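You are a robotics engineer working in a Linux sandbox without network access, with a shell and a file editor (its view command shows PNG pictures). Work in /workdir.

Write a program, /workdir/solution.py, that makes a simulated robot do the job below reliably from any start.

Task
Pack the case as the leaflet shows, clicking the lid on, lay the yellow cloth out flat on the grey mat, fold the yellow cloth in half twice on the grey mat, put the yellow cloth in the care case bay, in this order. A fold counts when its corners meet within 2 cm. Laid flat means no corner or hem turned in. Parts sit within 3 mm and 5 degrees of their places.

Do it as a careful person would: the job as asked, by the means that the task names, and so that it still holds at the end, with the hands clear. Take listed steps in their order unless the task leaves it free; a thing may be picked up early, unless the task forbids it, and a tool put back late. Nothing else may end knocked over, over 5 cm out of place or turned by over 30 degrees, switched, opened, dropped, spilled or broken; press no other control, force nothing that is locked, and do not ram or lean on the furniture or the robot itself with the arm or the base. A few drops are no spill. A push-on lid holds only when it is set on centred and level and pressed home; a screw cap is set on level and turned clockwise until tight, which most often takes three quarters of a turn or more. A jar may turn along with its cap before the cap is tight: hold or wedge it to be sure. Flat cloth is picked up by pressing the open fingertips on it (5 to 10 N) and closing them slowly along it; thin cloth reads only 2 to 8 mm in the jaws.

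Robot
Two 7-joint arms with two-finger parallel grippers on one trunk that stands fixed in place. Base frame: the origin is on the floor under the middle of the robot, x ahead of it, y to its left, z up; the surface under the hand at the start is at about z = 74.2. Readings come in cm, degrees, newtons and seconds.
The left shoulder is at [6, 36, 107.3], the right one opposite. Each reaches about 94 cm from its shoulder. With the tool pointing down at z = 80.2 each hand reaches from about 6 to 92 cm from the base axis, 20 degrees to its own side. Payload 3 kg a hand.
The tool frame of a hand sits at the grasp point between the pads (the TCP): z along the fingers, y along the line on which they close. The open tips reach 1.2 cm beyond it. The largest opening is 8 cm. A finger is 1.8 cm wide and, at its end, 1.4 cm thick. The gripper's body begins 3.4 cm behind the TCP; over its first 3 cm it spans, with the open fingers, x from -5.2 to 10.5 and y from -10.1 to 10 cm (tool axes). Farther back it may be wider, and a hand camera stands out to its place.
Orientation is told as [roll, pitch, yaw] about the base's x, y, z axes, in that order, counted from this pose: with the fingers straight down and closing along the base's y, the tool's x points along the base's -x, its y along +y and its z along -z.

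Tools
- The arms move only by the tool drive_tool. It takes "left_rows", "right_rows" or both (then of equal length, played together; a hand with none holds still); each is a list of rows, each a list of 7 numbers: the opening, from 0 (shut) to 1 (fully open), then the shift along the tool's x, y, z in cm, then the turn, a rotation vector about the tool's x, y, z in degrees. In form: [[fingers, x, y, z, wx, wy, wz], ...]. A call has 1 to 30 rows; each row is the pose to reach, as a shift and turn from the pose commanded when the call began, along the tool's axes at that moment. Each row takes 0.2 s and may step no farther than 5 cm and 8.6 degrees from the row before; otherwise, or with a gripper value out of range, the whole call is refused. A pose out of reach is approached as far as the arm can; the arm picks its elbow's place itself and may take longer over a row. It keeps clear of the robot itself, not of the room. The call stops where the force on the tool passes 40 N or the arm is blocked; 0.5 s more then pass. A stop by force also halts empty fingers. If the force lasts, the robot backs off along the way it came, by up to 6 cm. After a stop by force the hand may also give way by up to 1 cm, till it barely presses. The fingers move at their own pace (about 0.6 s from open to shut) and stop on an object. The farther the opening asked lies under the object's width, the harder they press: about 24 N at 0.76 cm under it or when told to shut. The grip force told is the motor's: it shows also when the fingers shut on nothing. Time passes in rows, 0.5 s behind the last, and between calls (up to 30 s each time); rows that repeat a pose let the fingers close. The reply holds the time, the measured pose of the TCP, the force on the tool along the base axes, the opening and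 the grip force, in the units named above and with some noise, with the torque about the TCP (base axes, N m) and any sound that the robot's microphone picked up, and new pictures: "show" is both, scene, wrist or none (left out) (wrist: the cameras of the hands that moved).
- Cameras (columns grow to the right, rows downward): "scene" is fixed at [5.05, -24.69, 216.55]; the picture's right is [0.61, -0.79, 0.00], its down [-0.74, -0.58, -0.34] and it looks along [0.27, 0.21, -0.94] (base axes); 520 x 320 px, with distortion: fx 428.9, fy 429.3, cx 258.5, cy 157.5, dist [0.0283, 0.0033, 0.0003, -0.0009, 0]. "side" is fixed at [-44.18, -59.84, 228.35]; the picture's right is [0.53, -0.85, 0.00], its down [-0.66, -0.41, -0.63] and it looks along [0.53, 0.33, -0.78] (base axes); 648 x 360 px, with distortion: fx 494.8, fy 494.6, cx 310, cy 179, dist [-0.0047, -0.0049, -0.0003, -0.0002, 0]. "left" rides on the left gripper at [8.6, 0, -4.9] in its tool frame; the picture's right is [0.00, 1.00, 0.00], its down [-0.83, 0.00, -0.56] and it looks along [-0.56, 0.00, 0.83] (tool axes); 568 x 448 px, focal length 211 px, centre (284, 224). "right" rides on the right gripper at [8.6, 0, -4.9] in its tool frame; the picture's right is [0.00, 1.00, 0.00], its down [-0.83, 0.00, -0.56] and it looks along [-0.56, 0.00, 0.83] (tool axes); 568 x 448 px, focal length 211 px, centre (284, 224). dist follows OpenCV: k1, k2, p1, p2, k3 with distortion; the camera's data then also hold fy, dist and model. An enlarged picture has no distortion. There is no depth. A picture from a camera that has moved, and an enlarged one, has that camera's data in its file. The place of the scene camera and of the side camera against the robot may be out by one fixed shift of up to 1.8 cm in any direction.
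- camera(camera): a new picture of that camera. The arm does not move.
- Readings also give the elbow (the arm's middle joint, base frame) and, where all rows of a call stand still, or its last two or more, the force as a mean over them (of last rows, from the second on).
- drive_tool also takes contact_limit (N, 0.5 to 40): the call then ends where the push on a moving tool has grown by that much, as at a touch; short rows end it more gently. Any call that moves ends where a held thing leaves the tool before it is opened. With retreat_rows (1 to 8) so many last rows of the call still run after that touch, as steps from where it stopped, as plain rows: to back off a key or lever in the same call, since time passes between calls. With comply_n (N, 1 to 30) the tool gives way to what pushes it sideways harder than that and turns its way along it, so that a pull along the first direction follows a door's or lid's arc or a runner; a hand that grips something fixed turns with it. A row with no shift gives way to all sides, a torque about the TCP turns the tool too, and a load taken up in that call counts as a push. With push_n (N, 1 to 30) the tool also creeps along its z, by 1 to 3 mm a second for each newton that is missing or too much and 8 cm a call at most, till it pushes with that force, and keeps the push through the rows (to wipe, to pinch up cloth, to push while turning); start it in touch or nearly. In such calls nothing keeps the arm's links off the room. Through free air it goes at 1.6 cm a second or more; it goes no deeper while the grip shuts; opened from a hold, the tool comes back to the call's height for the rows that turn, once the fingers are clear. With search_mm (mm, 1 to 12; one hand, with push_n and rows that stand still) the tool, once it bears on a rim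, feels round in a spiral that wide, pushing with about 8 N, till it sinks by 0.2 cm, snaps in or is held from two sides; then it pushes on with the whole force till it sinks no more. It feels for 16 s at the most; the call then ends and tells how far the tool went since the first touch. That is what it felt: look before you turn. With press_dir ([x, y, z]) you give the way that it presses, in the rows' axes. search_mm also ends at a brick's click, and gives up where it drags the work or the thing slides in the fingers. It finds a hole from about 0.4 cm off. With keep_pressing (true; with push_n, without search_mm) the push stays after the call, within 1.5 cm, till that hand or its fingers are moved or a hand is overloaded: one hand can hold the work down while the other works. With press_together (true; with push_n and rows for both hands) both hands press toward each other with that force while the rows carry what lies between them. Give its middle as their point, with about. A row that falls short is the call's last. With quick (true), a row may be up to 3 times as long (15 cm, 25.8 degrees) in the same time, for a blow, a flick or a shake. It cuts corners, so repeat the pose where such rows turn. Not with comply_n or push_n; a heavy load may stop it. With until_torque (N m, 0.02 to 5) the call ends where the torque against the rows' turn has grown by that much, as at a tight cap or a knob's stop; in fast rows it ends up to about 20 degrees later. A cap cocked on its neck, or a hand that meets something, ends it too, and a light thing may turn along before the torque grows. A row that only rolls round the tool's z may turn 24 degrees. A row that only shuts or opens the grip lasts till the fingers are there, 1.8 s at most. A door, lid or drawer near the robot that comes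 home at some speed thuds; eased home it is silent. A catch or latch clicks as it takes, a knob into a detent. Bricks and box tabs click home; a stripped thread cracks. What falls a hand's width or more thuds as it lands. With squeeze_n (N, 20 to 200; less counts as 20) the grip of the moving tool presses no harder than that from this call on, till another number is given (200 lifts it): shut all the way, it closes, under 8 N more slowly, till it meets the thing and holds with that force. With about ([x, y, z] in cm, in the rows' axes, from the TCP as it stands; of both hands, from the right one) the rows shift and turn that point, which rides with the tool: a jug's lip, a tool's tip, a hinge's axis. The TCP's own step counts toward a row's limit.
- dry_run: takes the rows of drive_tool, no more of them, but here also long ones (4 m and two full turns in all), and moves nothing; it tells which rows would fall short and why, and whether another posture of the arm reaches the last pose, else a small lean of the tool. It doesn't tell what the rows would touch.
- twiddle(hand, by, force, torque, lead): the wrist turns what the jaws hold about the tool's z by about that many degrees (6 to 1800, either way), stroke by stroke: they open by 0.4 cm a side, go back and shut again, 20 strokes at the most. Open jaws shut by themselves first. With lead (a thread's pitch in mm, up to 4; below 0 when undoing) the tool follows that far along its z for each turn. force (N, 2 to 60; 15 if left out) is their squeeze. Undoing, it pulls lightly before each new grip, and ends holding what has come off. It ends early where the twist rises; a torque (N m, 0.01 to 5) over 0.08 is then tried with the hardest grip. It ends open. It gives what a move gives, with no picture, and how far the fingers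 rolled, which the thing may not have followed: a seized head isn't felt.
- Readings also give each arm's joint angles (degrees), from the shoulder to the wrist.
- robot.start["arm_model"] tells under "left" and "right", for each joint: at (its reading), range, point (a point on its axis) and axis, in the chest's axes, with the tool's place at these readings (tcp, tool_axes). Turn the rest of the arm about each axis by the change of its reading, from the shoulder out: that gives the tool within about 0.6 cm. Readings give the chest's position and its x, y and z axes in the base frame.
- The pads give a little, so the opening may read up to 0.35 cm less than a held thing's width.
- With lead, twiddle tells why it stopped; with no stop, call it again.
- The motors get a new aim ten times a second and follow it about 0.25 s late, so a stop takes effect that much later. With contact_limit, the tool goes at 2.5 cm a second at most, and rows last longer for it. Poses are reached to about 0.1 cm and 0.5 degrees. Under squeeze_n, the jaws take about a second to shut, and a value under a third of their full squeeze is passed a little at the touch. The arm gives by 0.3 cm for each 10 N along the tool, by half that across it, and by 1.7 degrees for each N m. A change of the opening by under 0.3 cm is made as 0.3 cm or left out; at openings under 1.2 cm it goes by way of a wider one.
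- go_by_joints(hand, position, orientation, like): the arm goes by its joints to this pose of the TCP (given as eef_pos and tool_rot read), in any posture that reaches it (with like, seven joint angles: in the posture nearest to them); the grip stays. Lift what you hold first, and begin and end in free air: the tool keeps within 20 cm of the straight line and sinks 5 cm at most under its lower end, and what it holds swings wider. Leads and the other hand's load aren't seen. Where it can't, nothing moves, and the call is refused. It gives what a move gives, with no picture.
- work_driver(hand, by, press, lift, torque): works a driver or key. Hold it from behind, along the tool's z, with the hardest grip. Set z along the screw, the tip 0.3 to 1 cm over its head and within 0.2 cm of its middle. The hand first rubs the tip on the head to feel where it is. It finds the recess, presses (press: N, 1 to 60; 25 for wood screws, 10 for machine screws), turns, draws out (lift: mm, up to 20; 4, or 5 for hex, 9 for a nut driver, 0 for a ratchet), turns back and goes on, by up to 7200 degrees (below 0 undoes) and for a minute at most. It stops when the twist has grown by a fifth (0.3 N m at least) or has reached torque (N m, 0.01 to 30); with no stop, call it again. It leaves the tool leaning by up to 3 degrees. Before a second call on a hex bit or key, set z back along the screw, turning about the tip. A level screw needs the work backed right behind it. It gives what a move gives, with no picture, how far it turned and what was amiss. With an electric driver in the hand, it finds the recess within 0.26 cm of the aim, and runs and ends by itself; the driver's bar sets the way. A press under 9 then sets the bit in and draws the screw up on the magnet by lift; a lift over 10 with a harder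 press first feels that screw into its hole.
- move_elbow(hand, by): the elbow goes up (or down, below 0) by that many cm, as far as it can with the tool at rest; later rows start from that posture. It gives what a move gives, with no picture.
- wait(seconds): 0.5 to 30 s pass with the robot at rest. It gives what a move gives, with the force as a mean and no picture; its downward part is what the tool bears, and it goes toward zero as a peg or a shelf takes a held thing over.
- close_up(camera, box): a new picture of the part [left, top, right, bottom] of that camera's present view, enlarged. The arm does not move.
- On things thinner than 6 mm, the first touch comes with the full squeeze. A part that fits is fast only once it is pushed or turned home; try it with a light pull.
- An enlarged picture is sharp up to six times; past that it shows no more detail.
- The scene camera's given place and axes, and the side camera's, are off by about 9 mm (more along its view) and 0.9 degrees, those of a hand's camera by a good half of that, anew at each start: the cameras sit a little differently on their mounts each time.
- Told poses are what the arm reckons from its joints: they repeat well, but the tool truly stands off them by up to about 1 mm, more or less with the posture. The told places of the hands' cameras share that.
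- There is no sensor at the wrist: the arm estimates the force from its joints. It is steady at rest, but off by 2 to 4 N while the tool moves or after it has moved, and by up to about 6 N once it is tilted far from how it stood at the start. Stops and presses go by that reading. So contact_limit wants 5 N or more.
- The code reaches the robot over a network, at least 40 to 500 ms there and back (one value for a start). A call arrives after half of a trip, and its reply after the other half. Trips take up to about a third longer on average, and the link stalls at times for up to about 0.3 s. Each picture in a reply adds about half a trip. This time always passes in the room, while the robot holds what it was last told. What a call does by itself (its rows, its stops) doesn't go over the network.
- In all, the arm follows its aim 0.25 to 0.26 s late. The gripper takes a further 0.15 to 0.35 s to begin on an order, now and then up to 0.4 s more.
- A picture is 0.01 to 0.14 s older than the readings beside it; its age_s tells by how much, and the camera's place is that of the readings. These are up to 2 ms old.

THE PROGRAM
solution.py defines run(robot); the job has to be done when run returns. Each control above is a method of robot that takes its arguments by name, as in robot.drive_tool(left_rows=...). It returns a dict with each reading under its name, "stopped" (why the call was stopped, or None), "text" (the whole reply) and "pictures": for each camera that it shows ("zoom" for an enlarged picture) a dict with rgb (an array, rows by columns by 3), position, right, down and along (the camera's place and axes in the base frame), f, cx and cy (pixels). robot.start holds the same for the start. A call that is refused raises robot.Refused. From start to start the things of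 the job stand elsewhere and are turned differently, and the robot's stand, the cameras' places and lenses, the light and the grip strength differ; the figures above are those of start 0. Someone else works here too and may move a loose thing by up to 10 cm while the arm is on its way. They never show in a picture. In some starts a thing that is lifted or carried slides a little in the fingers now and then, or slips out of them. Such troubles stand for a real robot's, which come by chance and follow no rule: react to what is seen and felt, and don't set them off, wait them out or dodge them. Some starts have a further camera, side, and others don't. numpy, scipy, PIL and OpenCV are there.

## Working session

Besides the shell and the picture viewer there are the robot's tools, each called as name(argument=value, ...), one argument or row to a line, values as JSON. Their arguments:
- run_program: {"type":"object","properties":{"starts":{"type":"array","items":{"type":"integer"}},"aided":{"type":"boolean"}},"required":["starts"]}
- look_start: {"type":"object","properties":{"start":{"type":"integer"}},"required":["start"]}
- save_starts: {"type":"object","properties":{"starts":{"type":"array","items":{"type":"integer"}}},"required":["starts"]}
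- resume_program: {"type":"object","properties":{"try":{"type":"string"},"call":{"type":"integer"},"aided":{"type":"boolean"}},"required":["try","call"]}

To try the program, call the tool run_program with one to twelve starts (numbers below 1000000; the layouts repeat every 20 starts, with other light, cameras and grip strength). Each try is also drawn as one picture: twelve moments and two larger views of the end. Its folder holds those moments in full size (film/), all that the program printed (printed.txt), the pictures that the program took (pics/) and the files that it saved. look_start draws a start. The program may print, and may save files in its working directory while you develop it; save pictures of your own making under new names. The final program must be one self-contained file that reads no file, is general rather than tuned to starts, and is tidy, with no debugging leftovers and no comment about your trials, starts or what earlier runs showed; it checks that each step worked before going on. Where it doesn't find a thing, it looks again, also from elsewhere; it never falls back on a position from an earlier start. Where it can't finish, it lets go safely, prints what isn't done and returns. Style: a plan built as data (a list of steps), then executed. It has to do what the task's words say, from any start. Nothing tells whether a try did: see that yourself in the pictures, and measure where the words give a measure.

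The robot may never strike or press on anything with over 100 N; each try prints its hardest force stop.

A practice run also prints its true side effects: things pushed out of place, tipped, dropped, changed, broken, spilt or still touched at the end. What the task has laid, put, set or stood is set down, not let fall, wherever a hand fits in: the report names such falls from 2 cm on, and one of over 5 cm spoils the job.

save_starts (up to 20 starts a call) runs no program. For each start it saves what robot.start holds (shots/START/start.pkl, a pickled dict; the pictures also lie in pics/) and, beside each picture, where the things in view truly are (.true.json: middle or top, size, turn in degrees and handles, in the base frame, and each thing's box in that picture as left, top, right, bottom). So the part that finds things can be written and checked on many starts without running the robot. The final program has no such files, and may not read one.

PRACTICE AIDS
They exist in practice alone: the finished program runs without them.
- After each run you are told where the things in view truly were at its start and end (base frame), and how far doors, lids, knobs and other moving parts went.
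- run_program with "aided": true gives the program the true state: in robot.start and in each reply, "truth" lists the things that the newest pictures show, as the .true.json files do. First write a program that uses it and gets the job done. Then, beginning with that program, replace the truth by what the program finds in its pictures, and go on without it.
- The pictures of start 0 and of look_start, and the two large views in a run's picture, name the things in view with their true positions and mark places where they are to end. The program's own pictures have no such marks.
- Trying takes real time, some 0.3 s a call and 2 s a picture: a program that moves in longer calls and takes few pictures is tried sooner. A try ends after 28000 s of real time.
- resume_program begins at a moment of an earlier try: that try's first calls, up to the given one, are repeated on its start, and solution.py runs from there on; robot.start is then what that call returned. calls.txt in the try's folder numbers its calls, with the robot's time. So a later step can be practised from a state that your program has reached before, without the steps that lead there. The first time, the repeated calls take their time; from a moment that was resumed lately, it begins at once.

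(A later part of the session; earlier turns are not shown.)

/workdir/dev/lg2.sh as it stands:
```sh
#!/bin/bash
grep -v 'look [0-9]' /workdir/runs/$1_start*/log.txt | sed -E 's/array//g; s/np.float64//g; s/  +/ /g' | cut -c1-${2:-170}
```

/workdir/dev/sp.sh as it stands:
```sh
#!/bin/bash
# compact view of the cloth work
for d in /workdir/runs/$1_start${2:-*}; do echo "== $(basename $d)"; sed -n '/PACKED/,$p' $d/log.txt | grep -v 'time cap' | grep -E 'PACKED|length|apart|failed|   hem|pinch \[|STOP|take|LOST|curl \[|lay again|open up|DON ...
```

```bash
cd /workdir && cat src/s50_pack.py
```

```text
# ---------------------------------------------------------------- the job: packing

def gap_to_box(local, radius, xs, ys):
    """Distance on the level from a disc to a box."""
    out = np.maximum([xs[0] - local[0], ys[0] - local[1]], [local[0] - xs[1], local[1] - ys[1]])
    return np.linalg.norm(np.maximum(out, 0)) + min(out.max(), 0) - radius


def gaps_to(places, points):
    """For each place, the distance on the level to the nearest of these points."""
    places = np.asarray(places, float)[..., None, :2]
    return np.linalg.norm(places - np.asarray(points)[:, :2], axis=-1).min(-1, initial=99.0)


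@dataclass
class Hold:
    """A part in a hand: the hand's pitch, how far the part hangs below the TCP, and how far it reaches out."""
    hand: str
    part: Part
    pitch: float
    depth: float
    radius: float
    width: float = 0.0

    def pose(self, base, yaw):
        """The pose of the hand that puts the part's underside there."""
        return pose(base, base[2] + self.depth, yaw, self.pitch)


class Packer:
    """Puts the parts into the case. The right hand serves the case; the left hands parts over by way of the mat."""

    def __init__(self, bench):
        self.bench, self.rig = bench, bench.rig
        self.mistaken = {part: [] for part in PARTS}  # places where a closer look did not find the part

    # looking

    def survey(self, parts=PARTS, near=None):
        """Finds these parts, standing or lying. It looks around `near` first, then from more sides until all are seen."""
        bench = self.bench
        views = [(hand, bench.mat.world(ahead, left), yaw) for hand, ahead, left, yaw in (
            ("left", -4, 34, 0), ("left", -6, 30, -75), ("right", -6, -6, 40), ("right", -4, -28, 0),
            ("left", -10, 38, 40), ("left", 4, 30, -130), ("right", -4, -14, -30), ("right", -12, -2, 110))]
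        if near is not None:
            hand = "left" if self.rig.stretch("right", near) > REACH - 14 else "right"
            views = [(hand, near, self.rig.easy_yaw(hand, near) + 45 * side) for side in (1, -1)] + views
        for part in parts:
            bench.feet.pop(part, None)
            bench.lying.pop(part, None)
        pictures = []
        for hand, target, yaw in views:
            pictures.append(bench.view(hand, at(target, bench.table), 38, yaw, 12, 25))
            if len(pictures) < 2:
                continue
            heap = cloth_places(pictures, bench.mat.world(0.0, 25.0), bench.table + 1.5)
            bench.heap = heap if len(heap) > 0.7 * len(bench.heap) else bench.heap
            for part in sorted(set(parts) - set(bench.feet), key=(LID, TIN, BOTTLE, ROUGE, BRUSH).index):
                self.spot(part, pictures, *((near, 18) if near is not None and len(pictures) == 2
                                            else (bench.mat.world(-2.0, 5.0), 55)))
            if len(bench.feet) == len(PARTS):
                return
            if len(pictures) == 4:
                self.mistaken = {part: [] for part in PARTS}
        raise Trouble("not found: " + ", ".join(part.name for part in PARTS if part not in bench.feet))

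    def spot(self, part, pictures, centre, half):
        """Notes where the part is, if these pictures show it plainly."""
        bench = self.bench
        taken = [(foot, other.radius) for other, foot in bench.feet.items()] + [(xy, 0.5) for xy in self.mistaken[part]]
        xy, score = find_standing(part, pictures, centre, half, bench.table, taken)
        note("survey", part.name, xy, score)
        if part.bands and score < 0.6:
            grasp, yaw, lying = find_lying(part, pictures, centre, half, bench.table)
            note("   lying", grasp, yaw, lying)
            if lying > max(score, 0.34):
                xy, score, bench.lying[part] = grasp, lying, yaw
        if part in bench.lying or score > (0.58 if part is TIN and gaps_to(xy, bench.heap) < 1 and len(pictures) < 4 else 0.4):
            bench.feet[part] = at(xy, bench.floor_at(xy, part.radius))

    def sight(self, hand, part, foot, reach=4.0):
        """The exact place of a part that stands within `reach` of `foot`, or None."""
        picture = self.rig.look(hand, foot + UP * part.height / 2, 3 + part.height / 3 + reach / 2)
        xy, score = find_standing(part, [picture], foot, reach, foot[2])
        if score < 0.22:
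            note("sight", part.name, "none", score)
            return None
        xy, share = fit_standing(part, picture, xy, foot[2])
        note("sight", part.name, xy, score, share, "err", xy - where(part.name)[:2])
        return xy if share > 0.55 else None

    def touches_cloth(self, hand, part):
        """Whether the cloth stands against the part. Where it may, a look from straight above tells."""
        bench = self.bench
        foot = bench.feet[part]
        if gaps_to(foot, bench.heap) > part.radius + 3.5:
            return False
        yaw = bearing(foot[:2] - self.rig.shoulder[hand])
        picture = bench.view(hand, foot + UP * 3, 24, yaw, 15 if self.rig.stretch(hand, foot) > 55 else 30, 18,
                             straight_down=True)
        heap = cloth_places([picture], foot, bench.table + 3)
        bench.heap = np.r_[bench.heap[gaps_to(bench.heap, [foot]) > 8],
                           heap[np.abs(gaps_to(heap, [foot]) - part.radius - 4.2) < 4]]
        note("cloth gap", part.name, gaps_to(foot, bench.heap) - part.radius)
        return gaps_to(foot, bench.heap) < part.radius + 1.2

    # planning

    def clearances(self, part, xy, yaw, opening):
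        """How far the hand, holding `part` at xy, keeps from each other part."""
        level = self.bench.floor_at(xy, part.radius) + (TIP + 0.3 if part in self.bench.lying else part.grip)
        gaps = {}
        for other, foot in self.bench.feet.items():
            if other is part:
                continue
            local = Frame(np.asarray(xy[:2]), yaw).local(foot)
            above = foot[2] + other.height - level
            side = opening / 2 + np.interp(above, [0, 3.4], [1.5, 2.8])
            gaps[other] = gap_to_box(local, other.radius, (-1.1, 1.1), (-side, side)) if above > -TIP - 0.3 else 9.0
            if above > 3.4 - 0.5:
                gaps[other] = min(gaps[other], gap_to_box(local, other.radius, (-10.5, 5.2), (-10.1, 10.1)))
        return gaps

    def best_yaw(self, hand, part, xy):
        """The best yaw for handling the part at xy, and the parts that are in the way even so."""
        bench = self.bench
        opening = 2 * part.radius + 1.8
        soft = np.r_[bench.heap, bench.case_walls()]
        choices = []
        for yaw in bench.lying[part] + np.arange(-720, 360, 180) if part in bench.lying else np.arange(-270.0, 270.0, 10.0):
            lean = abs(self.rig.lean(hand, xy, yaw))
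            if abs(yaw - self.rig.easy_yaw(hand, xy)) > 135:
                continue
            gaps = self.clearances(part, xy, yaw, opening)
            blockers = [other for other, gap in gaps.items() if gap < 0.7]
            ahead, aside = np.abs(Frame(np.asarray(xy[:2]), yaw).local(soft)).T
            under_fingers = np.sum((ahead < 1.5) * np.interp(aside, [part.radius + 0.8, opening / 2 + 2.2], [0.6, 0]))
            under_body = np.sum((ahead < 8) & (aside < 9))
            cost = (10 * len(blockers) - min([2.5, *gaps.values()]) + under_fingers + 0.002 * under_body
                    + abs(yaw) / 150 + (lean / 5) ** 2)
            choices.append((cost, yaw, blockers))
        return min(choices, key=lambda choice: choice[0])[1:]

    def free_spot(self, hold):
        """A place on the mat within reach of both the holding hand and the right one, clear of other things."""
        bench, rig, part = self.bench, self.rig, hold.part
        spots = bench.mat.world(*np.meshgrid(np.arange(-14, 14.1, 2), np.arange(-14, 14.1, 2))).reshape(-1, 2)
        merit = 2 * np.minimum(gaps_to(spots, bench.heap), 9) + 2 * np.minimum(gaps_to(spots, bench.case_walls()), 12)
        for hand in {hold.hand, "right"}:
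            stretch = rig.stretch(hand, spots)
            merit -= 3 * np.abs(stretch - np.clip(stretch, NEAREST + 5, REACH - 3))
        for other, foot in bench.feet.items():
            if other is not part:
                distance = gaps_to(spots, [foot])
                merit += 3 * np.minimum(distance, 8) + (abs(other.height - part.height) > 2.4) * np.minimum(distance, 17)
        shared = spots[np.argmin(np.maximum(*(rig.stretch(hand, spots) for hand in HANDS)))]
        away = gaps_to(spots, [shared])
        merit += 0.8 * np.minimum(away, 17) if part.height > 5 and LID not in bench.packed else -0.05 * away
        return spots[np.argmax(merit - 0.02 * gaps_to(spots, [bench.feet[part]]))]

    def carry_levels(self, hold, places):
        """For each place, the height of the TCP at which the part and the hand clear everything there."""
        bench, part = self.bench, hold.part
        things = [([foot], other.radius, foot[2] + other.height) for other, foot in bench.feet.items() if other is not part]
        things += [(bench.case_walls(), 0.5, bench.table + CASE_HEIGHT), (bench.heap, 0.5, bench.table + 6.5)]
        levels = np.full(len(places), bench.mat_top + 1.8 + hold.depth)
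        for points, radius, top in things:
            gaps = gaps_to(places, points) - radius
            levels = np.maximum(levels, np.select([gaps < hold.radius + 1.2, gaps < part.radius + 4.0, gaps < 16],
                                                  [top + 1.5 + hold.depth, top + 1.2 + TIP, top + 1.5 - 3.4]))
        return levels

    # handling

    def pick(self, hand, part, high):
        """Takes hold of the part where it stands, by its very top if `high`. None if that did not work."""
        bench, rig = self.bench, self.rig
        foot = bench.feet[part]
        yaw, _ = self.best_yaw(hand, part, foot)
        depth = max(part.grip, part.height - 0.1) if high else part.grip
        hold = Hold(hand, part, np.clip(rig.lean(hand, foot, yaw), -15, 20), depth, part.radius, part.width_at(depth))
        bench.give_room(hand, foot)
        rig.opening[hand] = min(8.0, 2 * part.radius + (0.9 if high else 1.8))
        tallest = max(f[2] + p.height for p, f in bench.feet.items() if np.linalg.norm(f[:2] - foot[:2]) < 17)
        hover = max(foot[2] + part.height + 3.5, tallest - 1.0, foot[2] + 8.0)
        bench.fly(hand, raised(hold.pose(foot, yaw), hover), rest=1)
        xy = self.sight(hand, part, foot)
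        if xy is None:
            self.mistaken[part].append(foot)
            self.survey([part], foot[:2])
            return None
        self.mistaken[part].clear()
        bench.feet[part] = at(xy, bench.floor_at(xy, part.radius))
        if np.linalg.norm(xy - foot[:2]) > 1.0:
            return None
        return self.close_on(hold, hold.pose(bench.feet[part], yaw), part.height - depth)

    def close_on(self, hold, grasp, proud):
        """Comes down on a part that stands `proud` over the pose `grasp`, and grips it. None if that did not work."""
        rig, hand = self.rig, hold.hand
        hover = rig.pose(hand)[2]
        rig.go(hand, raised(grasp, hover), raised(grasp, grasp[2] + proud + TIP + 0.6), step=2.0)
        rig.go(hand, grasp, step=0.5, contact_limit=8)
        if rig.pose(hand)[2] < grasp[2] + 0.4:
            rig.settle(hand, grasp, 0.06)
            rig.set_opening([hand], 0)
            note("gripped", hold.part.name, rig.width(hand), rig.pose(hand) - grasp, grasp[3:], inhand(hand, hold.part))
            if abs(rig.width(hand) - hold.width + 0.1) < 0.4:
                return hold
            rig.set_opening([hand], hold.width + 1.0)
        note("blocked", rig.pose(hand), grasp, rig.force(hand))
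        rig.go(hand, raised(rig.pose(hand), hover), step=2.0)
        self.survey([hold.part], grasp[:2])
        return None

    def let_go(self, hold):
        rig, hand, part = self.rig, hold.hand, hold.part
        rig.set_opening([hand], max(rig.width(hand), hold.width) + 0.7)
        rig.opening[hand] = max(rig.opening[hand], 2 * part.radius + 0.6)
        place = rig.pose(hand)
        clear = place[2] + part.height - hold.depth + TIP + 0.5
        rig.go(hand, raised(place, clear), raised(place, max(clear + 2.0, self.bench.table + 10)), step=1.5, rest=1)

    def kept(self, hold):
        """Whether the part is still in the fingers, if only by a narrower place. If it is not, it is looked for."""
        rig, hand, part = self.rig, hold.hand, hold.part
        if rig.state["stopped"]:
            rig.play({hand: [rig.pose(hand)] * 3})
        if rig.width(hand) > hold.width - 0.25:
            return True
        if rig.width(hand) > 1.0 and part not in self.bench.lying:
            rig.play({hand: [rig.pose(hand)] * 4})
            depths = np.arange(hold.depth, part.height, 0.1)
            narrow = [depth for depth in depths if part.width_at(depth) < rig.width(hand) + 0.2]
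            note("SLID", part.name, rig.width(hand), narrow[:1], inhand(hand, part))
            if rig.width(hand) > 1.0:
                hold.depth, hold.width = (narrow or [hold.depth])[0], rig.width(hand) + 0.1
                return True
        place = rig.pose(hand)
        note("LOST", part.name, place, inhand(hand, part))
        if rig.width(hand) > 1.0:
            return True
        rig.go(hand, raised(place, self.bench.table + CRUISE + 3), step=2.0)
        self.survey([part], place[:2])
        return False

    def carry(self, hold, base, yaw):
        """Takes the held part's underside to `base`, no higher than is needed. False if it got lost on the way.

        It halts before the case, so that a part that has slid in the fingers is raised over the wall.
        """
        rig, hand = self.rig, hold.hand
        extra = 0.0
        for _ in range(6):
            start, target = rig.pose(hand), hold.pose(base, yaw)
            path = np.linspace(start, target, 2 + int(np.linalg.norm(target[:2] - start[:2])))
            apart = np.linalg.norm(path[:, None, :2] - path[:, :2], axis=-1)
            path[:, 2] = (self.carry_levels(hold, path) - 0.8 * np.maximum(apart - 2.5, 0)).max(1) + extra
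            halt = int(np.argmax(gaps_to(path, self.bench.case_walls()) < hold.radius + 2.5))
            path = path[:halt] if halt > 4 else [*path, target]
            stopped = rig.go(hand, path[0], step=1.5, smooth=True) or rig.go(hand, *path, step=2.0, smooth=True, rest=1)
            if not self.kept(hold):
                return False
            if np.linalg.norm((rig.pose(hand) - hold.pose(base, yaw))[:3]) < 0.5:
                note("held", hold.part.name, inhand(hand, hold.part))
                return True
            extra += 1.5 * bool(stopped)
        raise Trouble(f"the way with the {hold.part.name} is blocked")

    def set_down(self, hold, spot=None, yaw=None):
        """Puts the held part on the mat, by default on a free spot. False if it got lost on the way."""
        bench, rig, hand = self.bench, self.rig, hold.hand
        spot = at(self.free_spot(hold) if spot is None else spot, bench.mat_top)
        yaw = self.best_yaw(hand, hold.part, spot)[0] if yaw is None else yaw
        bench.give_room(hand, spot)
        if not self.carry(hold, spot + UP * 1.8, yaw):
            return False
        rig.lower(hand, spot[2] + hold.depth - 0.4, step=0.2)
        self.let_go(hold)
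        bench.feet[hold.part] = spot
        return True

    def stand_up(self, part):
        """One step toward standing a fallen part up: it is laid on the mat foot to the robot, and from there raised."""
        bench, rig = self.bench, self.rig
        hand = bench.hand_for(bench.feet[part])
        rig.opening[hand] = 2 * part.radius + 2.0
        above = bench.view(hand, bench.feet[part], 22, self.best_yaw(hand, part, bench.feet[part])[0], 10, 10, True)
        xy, bearing_to_foot, score = find_lying(part, [above], bench.feet[part], 10, bench.feet[part][2])
        note("lying", part.name, xy, bearing_to_foot, score, where(part.name))
        if score < 0.25:
            self.survey([part], xy)
            return
        bench.feet[part], bench.lying[part] = at(xy, bench.floor_at(xy)), bearing_to_foot
        spots = bench.mat.world(*np.meshgrid(np.arange(0.0, 11, 2), np.arange(-6.0, 11, 2))).reshape(-1, 2)
        things = np.r_[bench.heap, bench.case_walls(), [f[:2] for p, f in bench.feet.items() if p is not part]]
        room = gaps_to(spots[:, None] - np.outer([0, 6, 12, 18], [1, 0]), things).min(1)
        spot = spots[np.argmax(np.minimum(room, 13) - np.maximum(rig.stretch(hand, spots) - REACH + 8, 0))]
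        backward = rig.wrist_yaw(hand, spot, 180.0)
        ready = np.linalg.norm(xy - spot) < 3 and abs(wrap(bearing_to_foot - 180)) < 15
        yaw = backward + wrap(bearing_to_foot - 180) if ready else self.best_yaw(hand, part, xy)[0]
        hold = Hold(hand, part, -20.0 if ready else 0.0, max(part.lying_height, TIP + 0.4), part.grip, 2 * part.lying_height)
        grasp = hold.pose(bench.feet[part], yaw)
        bench.fly(hand, raised(grasp, bench.table + 11))
        if not self.close_on(hold, grasp, 2 * part.radius - hold.depth):
            return
        if not ready:
            if self.set_down(hold, spot, rig.wrist_yaw(hand, spot, 180 + yaw - bearing_to_foot)):
                bench.lying[part] = 180.0
            return
        upright = pose(xy, bench.mat_top + part.grip + 1.5, yaw, hold.pitch + 90)
        rig.go(hand, raised(grasp, upright[2]), upright, step=1.5, rest=1)
        if self.kept(hold):
            rig.lower(hand, upright[2] - 2.2, step=0.15)
            rig.set_opening([hand], rig.opening[hand] + hold.width + 2.0)
            back = rig.pose(hand) + np.r_[-5 * attitude(*upright[3:])[:, 2], 0, 0, 0]
            rig.go(hand, back, raised(back, bench.table + 20), pose(back, bench.table + 20, yaw), step=2.0)
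            del bench.lying[part]

    def fetch(self, part):
        """Gets the part into the right hand, first moving aside whatever stands in the way."""
        bench = self.bench
        wanted = [part]
        for _ in range(20):
            current = wanted[-1]
            hand = bench.hand_for(bench.feet[current])
            tangled = current not in bench.lying and self.touches_cloth(hand, current)
            blockers = [other for other in self.best_yaw(hand, current, bench.feet[current])[1]
                        if other not in wanted and other not in bench.packed]
            if blockers:
                wanted.append(max(blockers, key=lambda other: other.height))
            elif current in bench.lying:
                self.stand_up(current)
            elif hold := self.pick(hand, current, tangled):
                if current is part and hand == "right" and not tangled:
                    return hold
                if self.set_down(hold) and current is not part:
                    wanted.pop()
                if tangled:
                    bench.heap = bench.heap[:0]
                    self.survey([])
        raise Trouble(f"the {part.name} could not be picked up")

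    def line_up(self, hold):
        """Brings the held part next to its seat and takes the case's exact place. False if the part got lost."""
        bench, part = self.bench, hold.part
        for _ in range(3):
            hover = bench.table + (CASE_FLOOR + TIN.height + 1.8 if part is LID else CASE_HEIGHT + 1.5)
            beyond = at(bench.seat(part)[:2] + 2.5 * heading(bench.case.yaw), hover)
            if not self.carry(hold, beyond, bench.case.yaw):
                return False
            standing = [(part, beyond)] + [(p, bench.seat(p)) for p in bench.packed]
            picture = self.rig.look("right", at(bench.seat(part), bench.table + CASE_RACK), 10.0)
            focus = bench.case.local(bench.seat(part))[1]
            if any(bench.refit_case(picture, bench.case, shift, standing, focus) for shift in (0, 1.5)):
                return True
            self.rig.go("right", raised(self.rig.pose("right"), bench.table + CRUISE + hold.depth + 3), step=2.0)
            bench.locate_case()
        raise Trouble("the holes of the case were not seen")

    def over_seat(self, hold, height):
        """Holds the part this high over its seat, and gives the pose of the hand with the part seated."""
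        rig = self.rig
        seated = hold.pose(self.bench.seat(hold.part), self.bench.case.yaw)
        above = raised(seated, seated[2] + height)
        rig.go("right", raised(seated, max(rig.pose("right")[2], above[2])), above, step=0.8, rest=1)
        rig.settle("right", above)
        return seated

    def insert(self, hold):
        """Lowers the held part into its hole, feeling for it if it meets the rim. False if it does not go in."""
        rig = self.rig
        seated = self.over_seat(hold, CASE_RACK - CASE_FLOOR + 0.5)
        for _ in range(3):
            rig.lower("right", seated[2] - 0.4, step=0.2)
            note("lowered", rig.pose("right") - seated, rig.force("right"))
            if rig.pose("right")[2] < seated[2] + 1.1 or rig.width("right") < hold.width - 0.8:
                self.let_go(hold)
                return True
            rig.play({"right": [rig.pose("right")] * 3}, push_n=5, search_mm=3)
            note("searched", rig.pose("right") - seated, rig.force("right"))
        return False

    def click_on(self, hold):
        """Sets the held lid on the tin and presses it home. True once it has been heard to snap."""
        rig = self.rig
        seated = self.over_seat(hold, LID.height + 0.4)
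        rig.heard.clear()
        rig.lower("right", seated[2] - 0.4, step=0.15)
        note("lowered", rig.pose("right") - seated, rig.force("right"))
        rig.play({"right": [rig.pose("right")] * 8}, push_n=15)
        note("pushed", rig.pose("right") - seated, rig.force("right"))
        self.let_go(hold)
        top = self.bench.seat(LID) + UP * LID.height
        touch = pose(top, top[2] + TIP, seated[3])
        rig.opening["right"] = 1.5
        for _ in range(3):
            rig.go("right", raised(touch, rig.pose("right")[2]), raised(touch, touch[2] + 1.2), step=2.0, rest=1)
            rig.lower("right", touch[2] - 0.5, step=0.2)
            rig.play({"right": [rig.pose("right")] * 10}, push_n=30)
            proud = rig.pose("right")[2] - touch[2]
            note("pressed", proud, rig.force("right"), rig.heard)
            rig.go("right", raised(rig.pose("right"), self.bench.table + 10), step=1.5, rest=1)
            if any("snap" in sound or "click" in sound for sound in rig.heard):
                return True
        return proud < 0.15

    def seated(self, part):
        """Whether the part is seen standing in its seat."""
        seat = self.bench.seat(part)
        xy = self.sight("right", part, seat, 1.0)
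        note("seated", part.name, None if xy is None else xy - seat[:2])
        return xy is not None and np.linalg.norm(xy - seat[:2]) < 0.6

    def pack(self, part):
        """Puts one part in its place and sees that it is there."""
        bench = self.bench
        for _ in range(8):
            hold = self.fetch(part)
            if not self.line_up(hold):
                continue
            placed = self.click_on(hold) if part is LID else self.insert(hold)
            if placed and self.seated(part):
                bench.feet[part] = bench.seat(part)
                bench.packed.append(part)
                return
            if placed or part is LID:
                self.survey([part], bench.seat(part)[:2])
            elif self.set_down(hold):
                bench.locate_case()
        raise Trouble(f"the {part.name} did not go into its place")
```

```bash
cd /workdir && grep -h -E 'other arm' runs/10*/log.txt runs/09*/log.txt | sed -E 's/^ *[0-9.]+ +[0-9]+ +//' | cut -c1-130 | sed -E 's/[0-9.]+/N/g' | sort | uniq -c | sort -rn | head; dev/sp.sh 103 60; cat dev/sub.py; dev/lg2.sh 107 | tail -20
```

```text
     47 crowded row N (row N: the arm would meet the other arm; short by N cm and N degrees) [[N, N, N], [N, -N, N
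     11 crowded row N (row N: the arm would meet the other arm; short by N cm and N degrees) [[N, N, N], [N, -N, 
     10 STOP row N (row N: the arm would meet the other arm; short by N cm and N degrees) None
      3 untwist row N (row N: the arm would meet the other arm; short by N cm and N degrees) [-N, N, N, N, -N, N, N
      1 untwist row N (row N: the arm would meet the other arm; short by N cm and N degrees) [N, -N, -N, N, -N, N,
      1 crowded row N (row N: the arm would meet the other arm; short by N cm and N degrees) [[N, N, N], [N, -N
== 103_start60
 PACKED@419|S0.3|OPEN|L-135 c2 0.4=0.2|len 33.88|R90 c0 5.4=0.28|apart 22.54|R135 c1 1.9=0.23|S0.43|OPEN|L45 c0 0.2=0.2|len 30.45|R90 c2 5.0|STOPheld=0.8|STOP other arm|STOP other arm|apart 18.14|FAIL|S0.54|OPEN|L-180 c0 7.5=0.23|len 26.2|L-90 c2 0.2=0.0|CLOTH LOST L 45.66 4.74 76.1|L-135 c2 0.2=0.2|len 31.65|R90 c0 5.6=0.2|apart 22.54|R135 c3 0.4=0.0|R90 c3 0.3=0.25|S0.41|OPEN|L-135 c0 0.6=0.23|len 29.23|R90 c2 5.7=0.3|apart 14.54|FAIL|
def sub(p,pairs):
    s=open(p).read()
    for a,b in pairs:
        if isinstance(a,tuple):
            assert s.count(a[0])==1,(p,a[0],s.count(a[0]))
            i=s.index(a[0]); j=s.index(a[1],i+1) if a[1] else len(s); s=s[:i]+b+s[j:]
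        else:
            assert s.count(a)==1,(p,a,s.count(a))
            s=s.replace(a,b)
    open(p,'w').write(s)
 521.3 5 restored 103_start62 Frame(origin=([51.08, -8.46]), yaw=0.0)
 526.4 13 released [[39.4,8.0,0.1],[38.6,-19.9,0.3],[66.9,-20.0,0.7],[62.1,2.7,0.1]] 0.92 2.3 {}
 534.5 17 before smooth [[39.4,8.0,0.1],[38.6,-19.9,0.3],[66.9,-20.0,0.7],[62.1,2.7,0.1]] 0.92 2.3 {}
 548.9 27 press ('l', ([41.7, 6.2, 0. , 0. ]), ([ 0.01, -0.02, 0.08]), (-0.1)) ('r', ([ 40.55, -17.58, 0. , 0. ]), ([-0.03, -0.07, 0.11]), (3.1))
 553.4 35 smoothed -1 3.0 [[33.3,7.6,0.1],[33.6,-22.0,0.3],[62.9,-21.7,0.1],[59.0,3.3,0.1]] 0.98 1.0 {}
 561.0 40 before smooth [[33.3,7.6,0.1],[33.6,-22.0,0.3],[62.9,-21.7,0.1],[59.0,3.3,0.1]] 0.98 1.0 {}
 575.6 51 press ('l', ([57.26, 5.03, 0. , 0. ]), ([ 0. , -0.03, 0.1 ]), (3.1)) ('r', ([ 60.56, -19.54, 0. , 0. ]), ([ 0.01, -0.03, 0.14]), (4.6))
 580.0 58 smoothed 1 0.0 [[40.0,10.3,0.0],[37.1,-18.9,0.3],[66.1,-22.2,0.1],[64.7,3.8,0.1]] 0.99 1.2 {}
 601.9 72 press ('l', ([62.61, 5.58, 0. , 0. ]), ([-0.05, -0.02, 0.08]), (4.4)) ('r', ([ 59.61, -19.27, 0. , 0. ]), ([-0.03, 0.06, 0.11]), (1.8))
 606.0 78 shoved [[45.5,10.5,-0.1],[42.4,-18.9,0.3],[71.6,-21.9,-0.1],[69.9,3.7,-0.1]] 0.99 1.1 {}
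 633.9 95 before smooth [[45.5,10.5,-0.1],[42.4,-18.9,0.3],[71.6,-21.9,-0.1],[69.9,3.7,-0.1]] 0.99 1.1 {}
 648.1 105 press ('l', ([47.63, 8.56, 0. , 0. ]), ([0.02, 0. , 0.11]), (2.4)) ('r', ([ 44.29, -16.59, 0. , 0. ]), ([0.02, 0.03, 0.1 ]), (4.7))
 653.5 114 smoothed -1 0.0 [[36.3,7.3,0.1],[36.9,-22.3,0.3],[66.4,-21.3,0.1],[65.5,7.2,0.1]] 1.0 0.6 {}
 670.4 124 end [[36.3,7.3,0.1],[36.9,-22.3,0.3],[66.4,-21.3,0.1],[65.5,7.2,0.1]] 1.0 0.6 {}
```

```bash
cd /workdir && dev/sp.sh 103 | cut -c1-900; python3 dev/t_e.py | tail -22
```

```text
== 103_start60
 PACKED@419|S0.3|OPEN|L-135 c2 0.4=0.2|len 33.88|R90 c0 5.4=0.28|apart 22.54|R135 c1 1.9=0.23|S0.43|OPEN|L45 c0 0.2=0.2|len 30.45|R90 c2 5.0|STOPheld=0.8|STOP other arm|STOP other arm|apart 18.14|FAIL|S0.54|OPEN|L-180 c0 7.5=0.23|len 26.2|L-90 c2 0.2=0.0|CLOTH LOST L 45.66 4.74 76.1|L-135 c2 0.2=0.2|len 31.65|R90 c0 5.6=0.2|apart 22.54|R135 c3 0.4=0.0|R90 c3 0.3=0.25|S0.41|OPEN|L-135 c0 0.6=0.23|len 29.23|R90 c2 5.7=0.3|apart 14.54|FAIL|
== 103_start61
 PACKED@306|S0.25|OPEN|L-135 c2 0.2=0.21|len 34.8|R90 c0 5.7=0.25|apart 22.3|R135 c1 0.2=0.0|CLOTH LOST R 55.23 1.33 76.2|R90 c1 0.3=0.21|S0.48|OPEN|L0 c3 1.8=0.2|len 28.66|L-90 c1 1.9=0.21|len 31.22|R90 c3 4.5=0.21|apart 25.22|R135 c0 0.3=0.0|R90 c0 0.2=0.0|R-180 c0 0.2=0.21|S0.95|STOP 40 N|S1.0|S0.99|c1.36|curl 70.28 -21.85 -0.2 true 0 0.5|c1.48|c0.06|S0.98|c0.7|curl 69.64 -22.38 -0.06 true 0 0.4|c1.59|c0.06|S0.97|c0.7|curl 69.65 -22.39 -0.1 true 0 0.3|c1.42|c0.09|S1.0|c0.52|curl 67.37 -21.98 -0.04 true 0 0.3|c1.56|curl 38.38 7.52 -0.12 true 2 0.3|S0.99|c0.46|curl 67.36 -21.99 -0.1 true 0 0.3|c1.45|curl 38.38 7.5 -0.17 true 2 0.4|S1.0|c0.52|curl 73.41 -21.96 -0.14 true 0 0.4|c1.53|c0.0|S0.99|c0.49|curl 73.39 -21.96 -0.14 true 0 0.4|c1.45|curl 46.2 9.26 -0.02 true 2 0.2|S0.99|c0.43|curl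 67.58 -21.94 -0.02 true 0 0.3|c1.41|curl 38.38 7.41 -0.12 true 2 0.3|S0.99|c0.45|curl 67.59 -21.94 -0
== 103_start62
 PACKED@354|S0.22|OPEN|L-135 c3 0.3=0.0|L-90 c3 0.3=0.21|len 30.43|R90 c1 5.7=0.21|apart 21.94|R135 c2 0.1=0.17|S0.9|S0.99|S1.0|c0.42|c0.44|c1.4|c0.19|S1.0|c0.39|c0.46|c1.35|c0.19|S0.99|c0.38|c0.47|c0.64|c0.23|S1.0|c0.42|c0.53|c1.22|c0.12|S1.0|c0.41|c0.49|c1.29|c0.15|S1.01|c0.43|c0.36|c1.32|c0.17|S1.0|c0.39|c0.32|c0.43|c0.2|S1.01|c0.3|c0.33|c0.59|c0.18|AGAIN 0 -1 0.66T|L-90 c0 0.4=0.0|CLOTH LOST L 38.33 5.95 76.2|L-135 c0 0.2|STOP 40 N=0.07|L-90 c0 0.1|STOP 40 N=0.0|CLOTH LOST L 38.49 5.32 76.4|L-180 c0 0.2|STOP 40 N|STOP 40 N=0.0|FAIL|
== 103_start63
 PACKED@404|S0.21|OPEN|L-135 c2 0.3=0.0|L-90 c2 0.2=0.0|L-180 c2 0.2=0.0|L-135 c2 0.2=0.22|len 32.83|R90 c0 5.7=0.18|apart 23.93|R135 c3 0.3=0.0|R90 c3 0.2=0.18|S0.92|S1.0|S1.0|c0.17|c0.62|c0.12|c1.26|S1.0|c0.18|c0.65|c0.11|c1.36|S1.0|c0.13|c0.6|c0.11|c0.78|S1.01|c0.08|c0.6|c0.11|c1.44|S1.0|c0.07|c0.53|c0.09|c1.13|S1.0|c0.18|c0.49|c0.11|c1.03|S1.0|curl 45.6 -11.97 -0.01 true 0 0.2|c0.54|c0.04|c1.44|S1.0|curl 45.62 -11.98 -0.0 true 0 0.2|c0.53|c0.04|c1.48|AGAIN 1 1 0.62T|L-135 c2 0.4=0.3|R90 c3 0.6=0.22|
== 103_start64
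 PACKED@375|S0.24|OPEN|L-135 c2 0.3=0.0|L-90 c2 0.2=0.0|L-180 c2 0.3=0.19|len 24.65|L-90 c0 0.2=0.0|L45 c0 0.2=0.23|len 26.44|L-90 c2 0.2=0.22|len 29.51|R90 c0 5.9=0.21|apart 23.66|R135 c3 0.2=1.08|S0.67|AGAIN 78 -1 1.06F|L90 c0 0.2=0.0|L45 c0 0.2=0.16|R90 c3 0.5=0.24|S0.94|S0.99|S1.0|c0.11|c0.39|c0.31|c0.03|DONE@836 FLAT=0.21 R 0.23|excess 0.84 0.19 0.97|DONE@886 in half=0.48 R 0.2|excess 1.29 1.26 0.88|TROUBLE@985 in half again the corners of do not meet|S0.26|OPEN|L45 c2 14.4=0.25|len 21.32|L0 c2 1.6|STOPheld=0.16|len 20.64|L-90 c0 0.3=0.2|len 34.24|R90 c2 5.2=0.19|apart 24.72|R135 c1 0.2|STOPheld=0.19|
== 103_start66
 PACKED@432|S0.3|OPEN|L-135 c2 0.7=0.17|len 33.67|R90 c0 5.5=0.21|apart 23.24|R135 c1 0.1=0.21|S0.68|AGAIN 85 -1 0.87F|L90 c0 0.2=0.21|R90 c1 0.3=0.21|S0.95|S1.01|S1.01|c0.37|c0.12|c0.45|c0.46|DONE@725 FLAT=0.21 R 0.21|excess 0.47 0.25 0.99|DONE@777 in half|STOPheld=0.32 R 0.21|excess 0.53 0.61 0.95|DONE@880 in half again|excess 0.6 0.54 0.95|STOPheld=0.0|excess 0.27 0.83 0.91|TROUBLE@913 in the bay the corners of do not meet|S0.24|OPEN|L45 c3 13.4|STOPheld=0.21|len 26.83|L-90 c2 0.2=0.17|len 33.82|R90 c0 5.4=0.21|apart 21.53|R135 c3 0.6=0.0|R90 c3 0.3=0.28|
== 103_start68

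== 103_start71
 PACKED@416|S0.26|OPEN|L-135 c3 0.2=0.22|len 31.03|R90 c1 5.7=0.22|apart 23.13|R90 c0 0.9|STOPheld=1.15|S0.9|AGAIN 0 -1 1.49F|L90 c2 0.4=0.0|L45 c2 0.3=0.19|R-90 c1 3.6=0.19|S0.9|S0.99|S0.99|c0.6|c0.33|c0.53|curl 31.56 -2.36 -0.03 true 2 0.3|DONE@734 FLAT=0.22 R 0.22|excess 0.47 0.11 0.99|DONE@782 in half=0.35 R 0.38|excess 1.86 0.29 0.98|TROUBLE@887 in half again the corners of do not meet|S0.28|OPEN|L-135 c1 18.8=0.19|len 17.96|L-90 c0 0.2=0.0|L45 c0 0.3=0.19|len 32.11|R90 c2 5.5=0.19|apart 22.96|R135 c3 0.2=0.22|
== 103_start72
 PACKED@249|S0.29|OPEN|L-135 c2 0.3=0.18|len 34.19|R90 c0 5.2=0.2|apart 20.73|R45 c1 0.6=0.29|S0.45|OPEN|L-135 c0 0.3|STOP 40 N=1.35|len 32.66|R90 c2 5.3=0.0|R135 c2 5.2=0.2|apart 22.59|R135 c1 0.2=0.24|S0.78|AGAIN 89 -1 1.77F|L90 c2 0.4=0.24|R90 c1 1.2=0.26|S0.95|S0.98|S1.0|c0.42|c0.1|c1.24|curl 41.56 -2.78 -0.09 true 2 0.3|S0.99|c0.45|c0.09|c0.73|curl 42.51 -2.17 -0.06 true 2 0.2|DONE@699 FLAT=0.21 R 0.21|excess 0.78 0.26 0.98|DONE@744 in half=0.32 R 0.26|excess 2.31 0.3 0.97|TROUBLE@859 in half again the corners of do not meet|S0.29|OPEN|L-135 c2 12.5=0.16|len 30.05|R90 c0 5.5=0.16|apart 22.49|R135 c1 0.3=0.12|R90 c1 0.2=0.24|S0.41|OPEN|L-135 c0 0.4=0.2|len 34.7|R90 c2 5.6=0.2|apart 22.61|R135 c1 0.2|STOPheld=0.27|
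== 103_start77
 PACKED@275|S0.31|OPEN|L-135 c2 0.2=0.0|L-90 c2 0.2=0.0|CLOTH LOST L 75.57 11.8 76.1|L-180 c2 0.4=0.24|len 29.04|R135 c0 5.8=0.24|apart 27.32|R135 c3 4.3=0.24|S0.36|OPEN|L90 c1 8.7=0.14|len 27.4|L-90 c2 0.7=0.18|len 33.62|R90 c0 5.8=0.17|apart 21.77|R135 c1 0.4=0.0|CLOTH LOST R 62.38 0.17 76.1|R45 c1 0.1=0.2|S0.73|AGAIN -6 -1 1.03F|L90 c3 0.2=0.22|R-90 c0 0.5=0.0|R135 c0 0.2=0.0|R-90 c0 0.3=0.42|S0.93|S0.98|S0.99|c0.38|c0.43|c0.44|c0.35|DONE@851 FLAT=0.22 R 0.22|excess 0.29 0.1 0.99|DONE@912 in half=0.27 R 0.22|excess 0.67 1.41 0.91|TROUBLE@1015 in half again the corners of do not meet|S0.26|OPEN|L-180 c2 19.3=0.0|L-45 c2 19.3=0.18|len 13.54|L-90 c1 0.3=0.21|len 32.9|R90 c3 6.5=0.22|apart 21.61|R90 c2 0.3=0.18|
== 103_start85
 PACKED@389|S0.3|OPEN|L-135 c2 0.2=0.0|L-90 c2 0.1=0.0|L-180 c2 0.3=0.2|len 33.69|R90 c0 5.6=0.2|apart 22.4|R135 c1 0.1=0.2|S0.54|AGAIN -1 1 2.08F|L-90 c2 0.3=0.17|R90 c1 0.5=0.23|S0.75|AGAIN -7 -1 2.3F|L90 c3 3.5=0.23|R-90 c0 1.2=0.17|S0.92|S0.99|S1.0|c0.51|c0.43|c0.31|c0.6|DONE@775 FLAT=0.23 R 0.23|excess 0.49 0.1 0.98|DONE@834 in half=0.55 R 0.2|excess 0.24 0.31 0.95|DONE@947 in half again|excess 0.3 0.31 0.95|STOPheld=0.41|excess 0.44 0.22 0.95|DONE@997 in the bay|
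== 103_start98
 PACKED@333|S0.29|OPEN|L-135 c2 0.2=0.2|len 34.45|R90 c0 5.5|STOPheld=0.19|apart 21.33|R135 c3 3.0=0.14|S0.81|AGAIN 0 -1 1.5F|L90 c1 1.5=0.19|R-90 c0 0.5=0.05|R135 c0 1.0=0.0|R-90 c0 0.4=0.0|R-180 c0 0.1=0.25|S0.84|S0.93|S0.93|S0.93|S0.93|S0.93|AGAIN -1 1 0.72F|L-45 c2 1.8=0.18|R-180 c3 3.7=0.0|R45 c3 1.4=0.0|R45 c3 1.7=0.22|S0.84|S0.91|S0.93|S0.93|S0.93|AGAIN -1 1 0.74F|L-45 c2 1.8=0.2|R-180 c3 3.7=0.0|R45 c3 1.5=0.18|
098_start44/ 2 len 27.3 e  1.26 -0.23 w ['0.27', '0.16'] dz 0.20 0.11 near [1.  0.1] far [-2.   0.8] 
098_start46/ 1 len 27.6 e  0.20  0.80 w ['0.3', '0.17'] dz 0.12 0.13 near [ 1.7 -0.3] far [-2.1  0.6] top-bot [-1.1  1. ] max 3.3
098_start48/ 1 len 29.0 e -0.20 -0.71 w ['0.53', '0.0'] dz 0.12 0.11 near [1.8 1.2] far [-1.9  1.2] 
098_start48/ 2 len 27.1 e -0.28 -0.66 w ['0.59', '0.26'] dz 0.10 0.17 near [ 0.9 -0.1] far [-0.8 -0.9] top-bot [-0.6  0. ] max 1.2
098_start51/ 1 len 29.1 e -0.41 -0.62 w ['0.35', '0.0'] dz 0.27 0.12 near [1.5 0.9] far [-3.5  3.4] 
098_start51/ 2 len 24.7 e  0.29 -1.08 w ['0.29', '0.24'] dz 0.39 0.27 near [ 0.3 -2.1] far [-0.1 -0.6] 
098_start52/ 1 len 27.6 e -12.76 -10.49 w ['0.2', '0.25'] dz 0.13 0.13 near [-4.6 -0.6] far [-2.6  0.7] top-bot [-29.3  -1.1] max 29.5
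098_start52/ 2 len 29.0 e -0.50 -0.89 w ['0.17', '0.17'] dz 0.30 0.11 near [ 1.5 -0.6] far [-2.1  1.2] 
098_start52/ 3 len 27.3 e -0.22 -1.58 w ['0.42', '0.2'] dz 0.11 0.17 near [1.2 0.5] far [-1.2 -0.2] top-bot [-1.2 -1.8] max 3.5
098_start57/ 1 len 26.3 e 12.38  9.50 w ['0.25', '0.24'] dz 0.15 0.11 near [0.4 0.5] far [ 3.3 -1.4] top-bot [-29.   -0.7] max 29.8
098_start57/ 2 len 28.6 e -0.11 -0.37 w ['0.39', '0.2'] dz 0.15 0.13 near [2.1 0.2] far [-1.8 -0.2] top-bot [-1.1 -0. ] max 2.6
098_start65/ 1 len 29.0 e -0.26 -1.04 w ['0.36', '0.16'] dz 0.23 0.13 near [ 1.6 -0.7] far [-2.   0.5] top-bot [-0.8 -2.6] max 3.1
098_start78/ 1 len 29.3 e -0.00 -0.55 w ['0.28', '0.18'] dz 0.13 0.12 near [1.8 0.1] far [-2.1 -0.1] 
098_start78/ 2 len 25.6 e  0.48  0.21 w ['0.4', '0.4'] dz 0.13 0.17 near [ 0.8 -0.5] far [ 0.1 -1. ] top-bot [-1.2  1.4] max 2.9
103_start64/ 1 len 29.0 e -0.71 -0.85 w ['0.48', '0.2'] dz 0.14 0.02 near [ 2.9 -0.2] far [-2.4 -0.4] top-bot [2.1 1.5] max 3.0
103_start66/ 1 len 29.0 e -0.43 -0.64 w ['0.32', '0.21'] dz 0.16 0.02 near [ 1.8 -1.3] far [-3.6 -0. ] top-bot [-4.4 -0.1] max 9.6
103_start71/ 1 len 29.0 e -12.39 -12.35 w ['0.22', '0.22'] dz 0.14 0.13 near [-3.1 -0.1] far [-2.7  0.8] top-bot [-29.4  -0.4] max 29.7
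103_start71/ 2 len 28.9 e -0.34 -0.78 w ['0.35', '0.38'] dz 0.08 0.03 near [3.2 0.2] far [-0.8 -0.4] top-bot [ 3.5 -0.1] max 3.8
103_start72/ 1 len 27.5 e 11.22 12.45 w ['0.21', '0.21'] dz 0.19 0.11 near [3.2 0.1] far [ 5.  -1.8] top-bot [-29.2   0.3] max 29.7
103_start72/ 2 len 28.8 e -0.75 -1.00 w ['0.32', '0.26'] dz 0.21 0.04 near [ 2.6 -0. ] far [-1.6 -0.2] top-bot [ 3.  -0.1] max 3.8
103_start77/ 1 len 28.5 e -0.26 -0.61 w ['0.27', '0.22'] dz 0.31 0.02 near [4.1 2.3] far [-2.  -0.3] top-bot [1.8 2.4] max 3.7
103_start85/ 1 len 28.8 e -0.21 -0.28 w ['0.55', '0.2'] dz 0.14 0.04 near [ 2.5 -0.6] far [-2.  -0.5] top-bot [-0.7  1.7] max 3.7
```

```bash
cd /workdir && for s in 61 62 63; do echo == $s; grep -E 'curl \[|mended|spread \[' runs/103_start$s/log.txt | sed -E 's/array//g; s/  +/ /g' | cut -c1-150 | awk '!/curl/ || $0 ~ /\] *1\.[0-9]+ true|\] *[2-9]\.[0-9]+ true/' | head -22; done
```

```text
== 61
 312.9 405 spread [[66.8,38.0,-0.1],[64.7,29.4,0.4],[75.9,17.9,-0.1],[64.3,23.5,-0.1]] 0.26 4.4 {13:5.9}
 464.2 854 spread [[41.9,-22.5,0.1],[70.8,-19.8,0.1],[71.8,5.2,0.6],[68.7,-21.8,0.1]] 0.51 2.0 {13:2.9}
 695.8 1535 spread [[71.6,-20.6,3.2],[70.8,4.7,0.1],[43.4,7.6,0.9],[45.0,-20.7,1.8]] 0.96 3.2 {}
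 731.1 1596 spread [[67.3,-22.9,0.1],[66.1,4.5,0.1],[38.6,7.7,0.4],[39.1,-21.2,1.9]] 1.0 1.9 {}
 757.7 1631 spread [[70.5,-22.3,0.1],[70.7,5.5,0.1],[43.3,9.6,0.4],[42.6,-19.0,1.8]] 1.0 1.8 {}
 761.9 1638 curl [ 41.36 -19.79] 1.36 true 3 1.5
 773.4 1651 curl [72.35 7.71] 1.48 true 1 2.8
 797.9 1689 mended False [[69.8,-22.7,0.1],[70.0,4.8,0.1],[42.8,9.1,0.4],[41.2,-19.6,0.5]] 0.98 1.0 {}
 819.2 1719 mended True [[69.8,-22.7,0.1],[69.7,4.5,0.1],[42.8,9.1,0.4],[41.2,-19.6,0.5]] 0.98 1.0 {}
 827.4 1727 spread [[69.8,-22.7,0.1],[69.7,4.5,0.1],[42.8,9.1,0.4],[41.2,-19.6,0.5]] 0.98 1.0 {}
 842.3 1744 curl [71.6 6.59] 1.59 true 1 2.8
 859.0 1783 mended True [[69.8,-22.7,0.1],[69.4,4.4,0.1],[42.8,9.1,0.4],[41.2,-19.6,0.5]] 0.97 1.0 {}
 867.9 1796 spread [[69.8,-22.7,0.1],[69.4,4.4,0.1],[42.8,9.1,0.4],[41.2,-19.6,0.5]] 0.97 1.0 {}
 883.4 1818 curl [71.35 6.09] 1.42 true 1 2.6
 919.5 1853 spread [[67.6,-22.2,0.1],[65.8,4.9,0.1],[38.2,7.8,0.4],[38.1,-21.7,0.6]] 0.99 0.7 {}
 934.9 1876 curl [67.47 7.19] 1.56 true 1 2.8
 952.0 1924 mended True [[67.6,-22.2,0.1],[65.7,4.9,0.1],[38.2,7.8,0.4],[38.1,-21.7,0.6]] 0.98 0.8 {}
 959.9 1939 spread [[67.6,-22.2,0.1],[65.7,4.9,0.1],[38.2,7.8,0.4],[38.1,-21.7,0.6]] 0.98 0.8 {}
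 974.6 1959 curl [67.29 6.97] 1.45 true 1 2.6
1004.1 2008 spread [[73.6,-22.3,0.1],[73.5,5.5,0.1],[46.0,9.3,0.4],[44.3,-19.8,0.6]] 1.0 0.6 {}
1020.4 2033 curl [75.22 7.5 ] 1.53 true 1 2.6
1037.2 2060 mended True [[73.6,-22.3,0.1],[73.1,5.3,0.1],[46.0,9.3,0.4],[44.3,-19.8,0.6]] 1.0 0.8 {}
== 62
 361.5 446 spread [[60.5,36.4,-0.1],[61.2,27.0,-0.1],[71.1,18.2,-0.1],[72.2,18.9,-0.1]] 0.23 6.0 {23:1.3}
 534.8 908 spread [[39.4,8.0,0.1],[38.6,-19.9,0.3],[66.7,-19.3,1.5],[62.1,2.7,0.1]] 0.91 2.4 {}
 562.7 954 spread [[33.2,7.4,0.1],[33.7,-22.2,0.3],[62.9,-21.3,0.7],[60.8,3.7,0.1]] 0.98 2.1 {}
 589.2 1001 spread [[35.1,6.7,0.1],[36.3,-22.8,0.3],[65.7,-21.2,0.6],[62.4,5.9,0.1]] 1.0 1.0 {}
 605.7 1021 curl [64.33 8.03] 1.4 true 3 2.9
 624.6 1058 mended True [[35.1,6.7,0.1],[36.3,-22.8,0.3],[65.7,-21.1,0.6],[62.3,6.2,0.1]] 1.0 0.7 {}
 633.2 1070 spread [[35.1,6.7,0.1],[36.3,-22.8,0.3],[65.7,-21.1,0.6],[62.3,6.2,0.1]] 1.0 0.7 {}
 648.8 1093 curl [64.33 7.88] 1.35 true 3 2.6
 666.8 1127 mended True [[35.1,6.7,0.1],[36.3,-22.8,0.3],[65.7,-21.1,0.6],[62.1,5.9,0.1]] 1.0 0.9 {}
 674.6 1136 spread [[35.1,6.7,0.1],[36.3,-22.8,0.3],[65.7,-21.1,0.6],[62.1,5.9,0.1]] 1.0 0.9 {}
 726.8 1205 spread [[34.3,7.2,0.1],[35.4,-22.4,0.3],[64.9,-21.0,0.5],[62.1,5.9,0.1]] 1.0 0.9 {}
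 742.2 1228 curl [63.3 7.99] 1.22 true 3 2.4
 760.1 1275 mended True [[34.3,7.2,0.1],[35.4,-22.4,0.3],[64.9,-21.0,0.5],[61.9,5.9,0.1]] 1.0 1.0 {}
 768.9 1291 spread [[34.3,7.2,0.1],[35.4,-22.4,0.3],[64.9,-21.0,0.5],[61.9,5.9,0.1]] 1.0 1.0 {}
 785.0 1310 curl [63.27 7.79] 1.29 true 3 2.3
 815.1 1350 spread [[38.4,7.9,0.1],[38.9,-21.4,0.3],[68.4,-20.9,0.5],[66.1,7.0,0.1]] 1.0 0.5 {}
 830.9 1366 curl [67.92 8.52] 1.32 true 3 2.4
 848.9 1391 mended True [[38.4,7.9,0.1],[38.9,-21.4,0.3],[68.4,-20.9,0.5],[65.8,6.6,0.1]] 1.0 0.9 {}
 857.7 1398 spread [[38.4,7.9,0.1],[38.9,-21.4,0.3],[68.4,-20.9,0.5],[65.8,6.6,0.1]] 1.0 0.9 {}
 902.7 1459 spread [[36.2,7.6,0.1],[36.8,-22.1,0.3],[66.6,-21.1,0.5],[65.3,6.7,0.1]] 1.0 1.6 {}
== 63
 411.9 504 spread [[72.0,48.5,0.3],[69.4,39.0,1.6],[81.6,27.6,-0.1],[68.7,32.2,-0.1]] 0.22 6.5 {}
 660.8 1228 spread [[48.4,-14.2,0.1],[49.7,12.8,0.1],[74.6,16.3,0.5],[73.5,-8.1,0.1]] 0.93 2.0 {}
 687.8 1268 spread [[43.1,-12.2,0.1],[43.4,15.8,0.1],[71.1,18.9,0.1],[71.7,-8.8,0.1]] 0.99 1.3 {}
 712.8 1306 spread [[46.0,-12.1,0.1],[48.0,15.5,0.1],[76.1,17.4,0.1],[75.4,-12.0,0.1]] 1.0 0.5 {}
 732.5 1323 curl [46.45 17.27] 1.26 true 1 2.4
 747.9 1340 mended True [[46.0,-12.1,0.1],[48.2,15.3,0.1],[76.1,17.4,0.1],[75.4,-12.0,0.1]] 1.0 0.7 {}
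 759.3 1346 spread [[46.0,-12.1,0.1],[48.2,15.3,0.1],[76.1,17.4,0.1],[75.4,-12.0,0.1]] 1.0 0.7 {}
 779.1 1360 curl [46.53 17.23] 1.36 true 1 2.6
 794.8 1385 mended True [[46.0,-12.1,0.1],[48.3,15.2,0.1],[76.1,17.4,0.1],[75.4,-12.0,0.1]] 1.0 0.8 {}
 805.6 1397 spread [[46.0,-12.1,0.1],[48.3,15.2,0.1],[76.1,17.4,0.1],[75.4,-12.0,0.1]] 1.0 0.8 {}
 852.0 1456 spread [[45.2,-12.1,0.1],[46.4,15.8,0.1],[74.3,18.6,0.1],[74.6,-10.7,0.1]] 1.0 0.6 {}
 871.8 1477 curl [44.62 17.62] 1.44 true 1 2.5
 887.9 1504 mended True [[45.2,-12.1,0.1],[46.5,15.5,0.1],[74.3,18.6,0.1],[74.6,-10.7,0.1]] 1.0 0.8 {}
 898.7 1517 spread [[45.2,-12.1,0.1],[46.5,15.5,0.1],[74.3,18.6,0.1],[74.6,-10.7,0.1]] 1.0 0.8 {}
 918.4 1542 curl [45.23 17.55] 1.13 true 1 2.4
 945.3 1586 spread [[46.2,-12.2,0.1],[48.1,15.1,0.1],[76.0,17.7,0.1],[75.6,-11.8,0.1]] 1.0 0.9 {}
 965.3 1616 curl [47.08 17.27] 1.03 true 1 2.4
 999.7 1678 spread [[45.5,-12.1,0.1],[46.5,15.8,0.1],[74.2,18.8,0.1],[74.7,-10.5,0.1]] 1.0 0.6 {}
1019.6 1697 curl [44.75 17.7 ] 1.44 true 1 2.6
1035.5 1727 mended True [[45.5,-12.1,0.1],[46.6,15.5,0.1],[74.2,18.8,0.1],[74.7,-10.5,0.1]] 1.0 0.8 {}
1046.3 1738 spread [[45.5,-12.1,0.1],[46.6,15.5,0.1],[74.2,18.8,0.1],[74.7,-10.5,0.1]] 1.0 0.8 {}
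1066.5 1760 curl [44.83 17.66] 1.48 true 1 2.8
```

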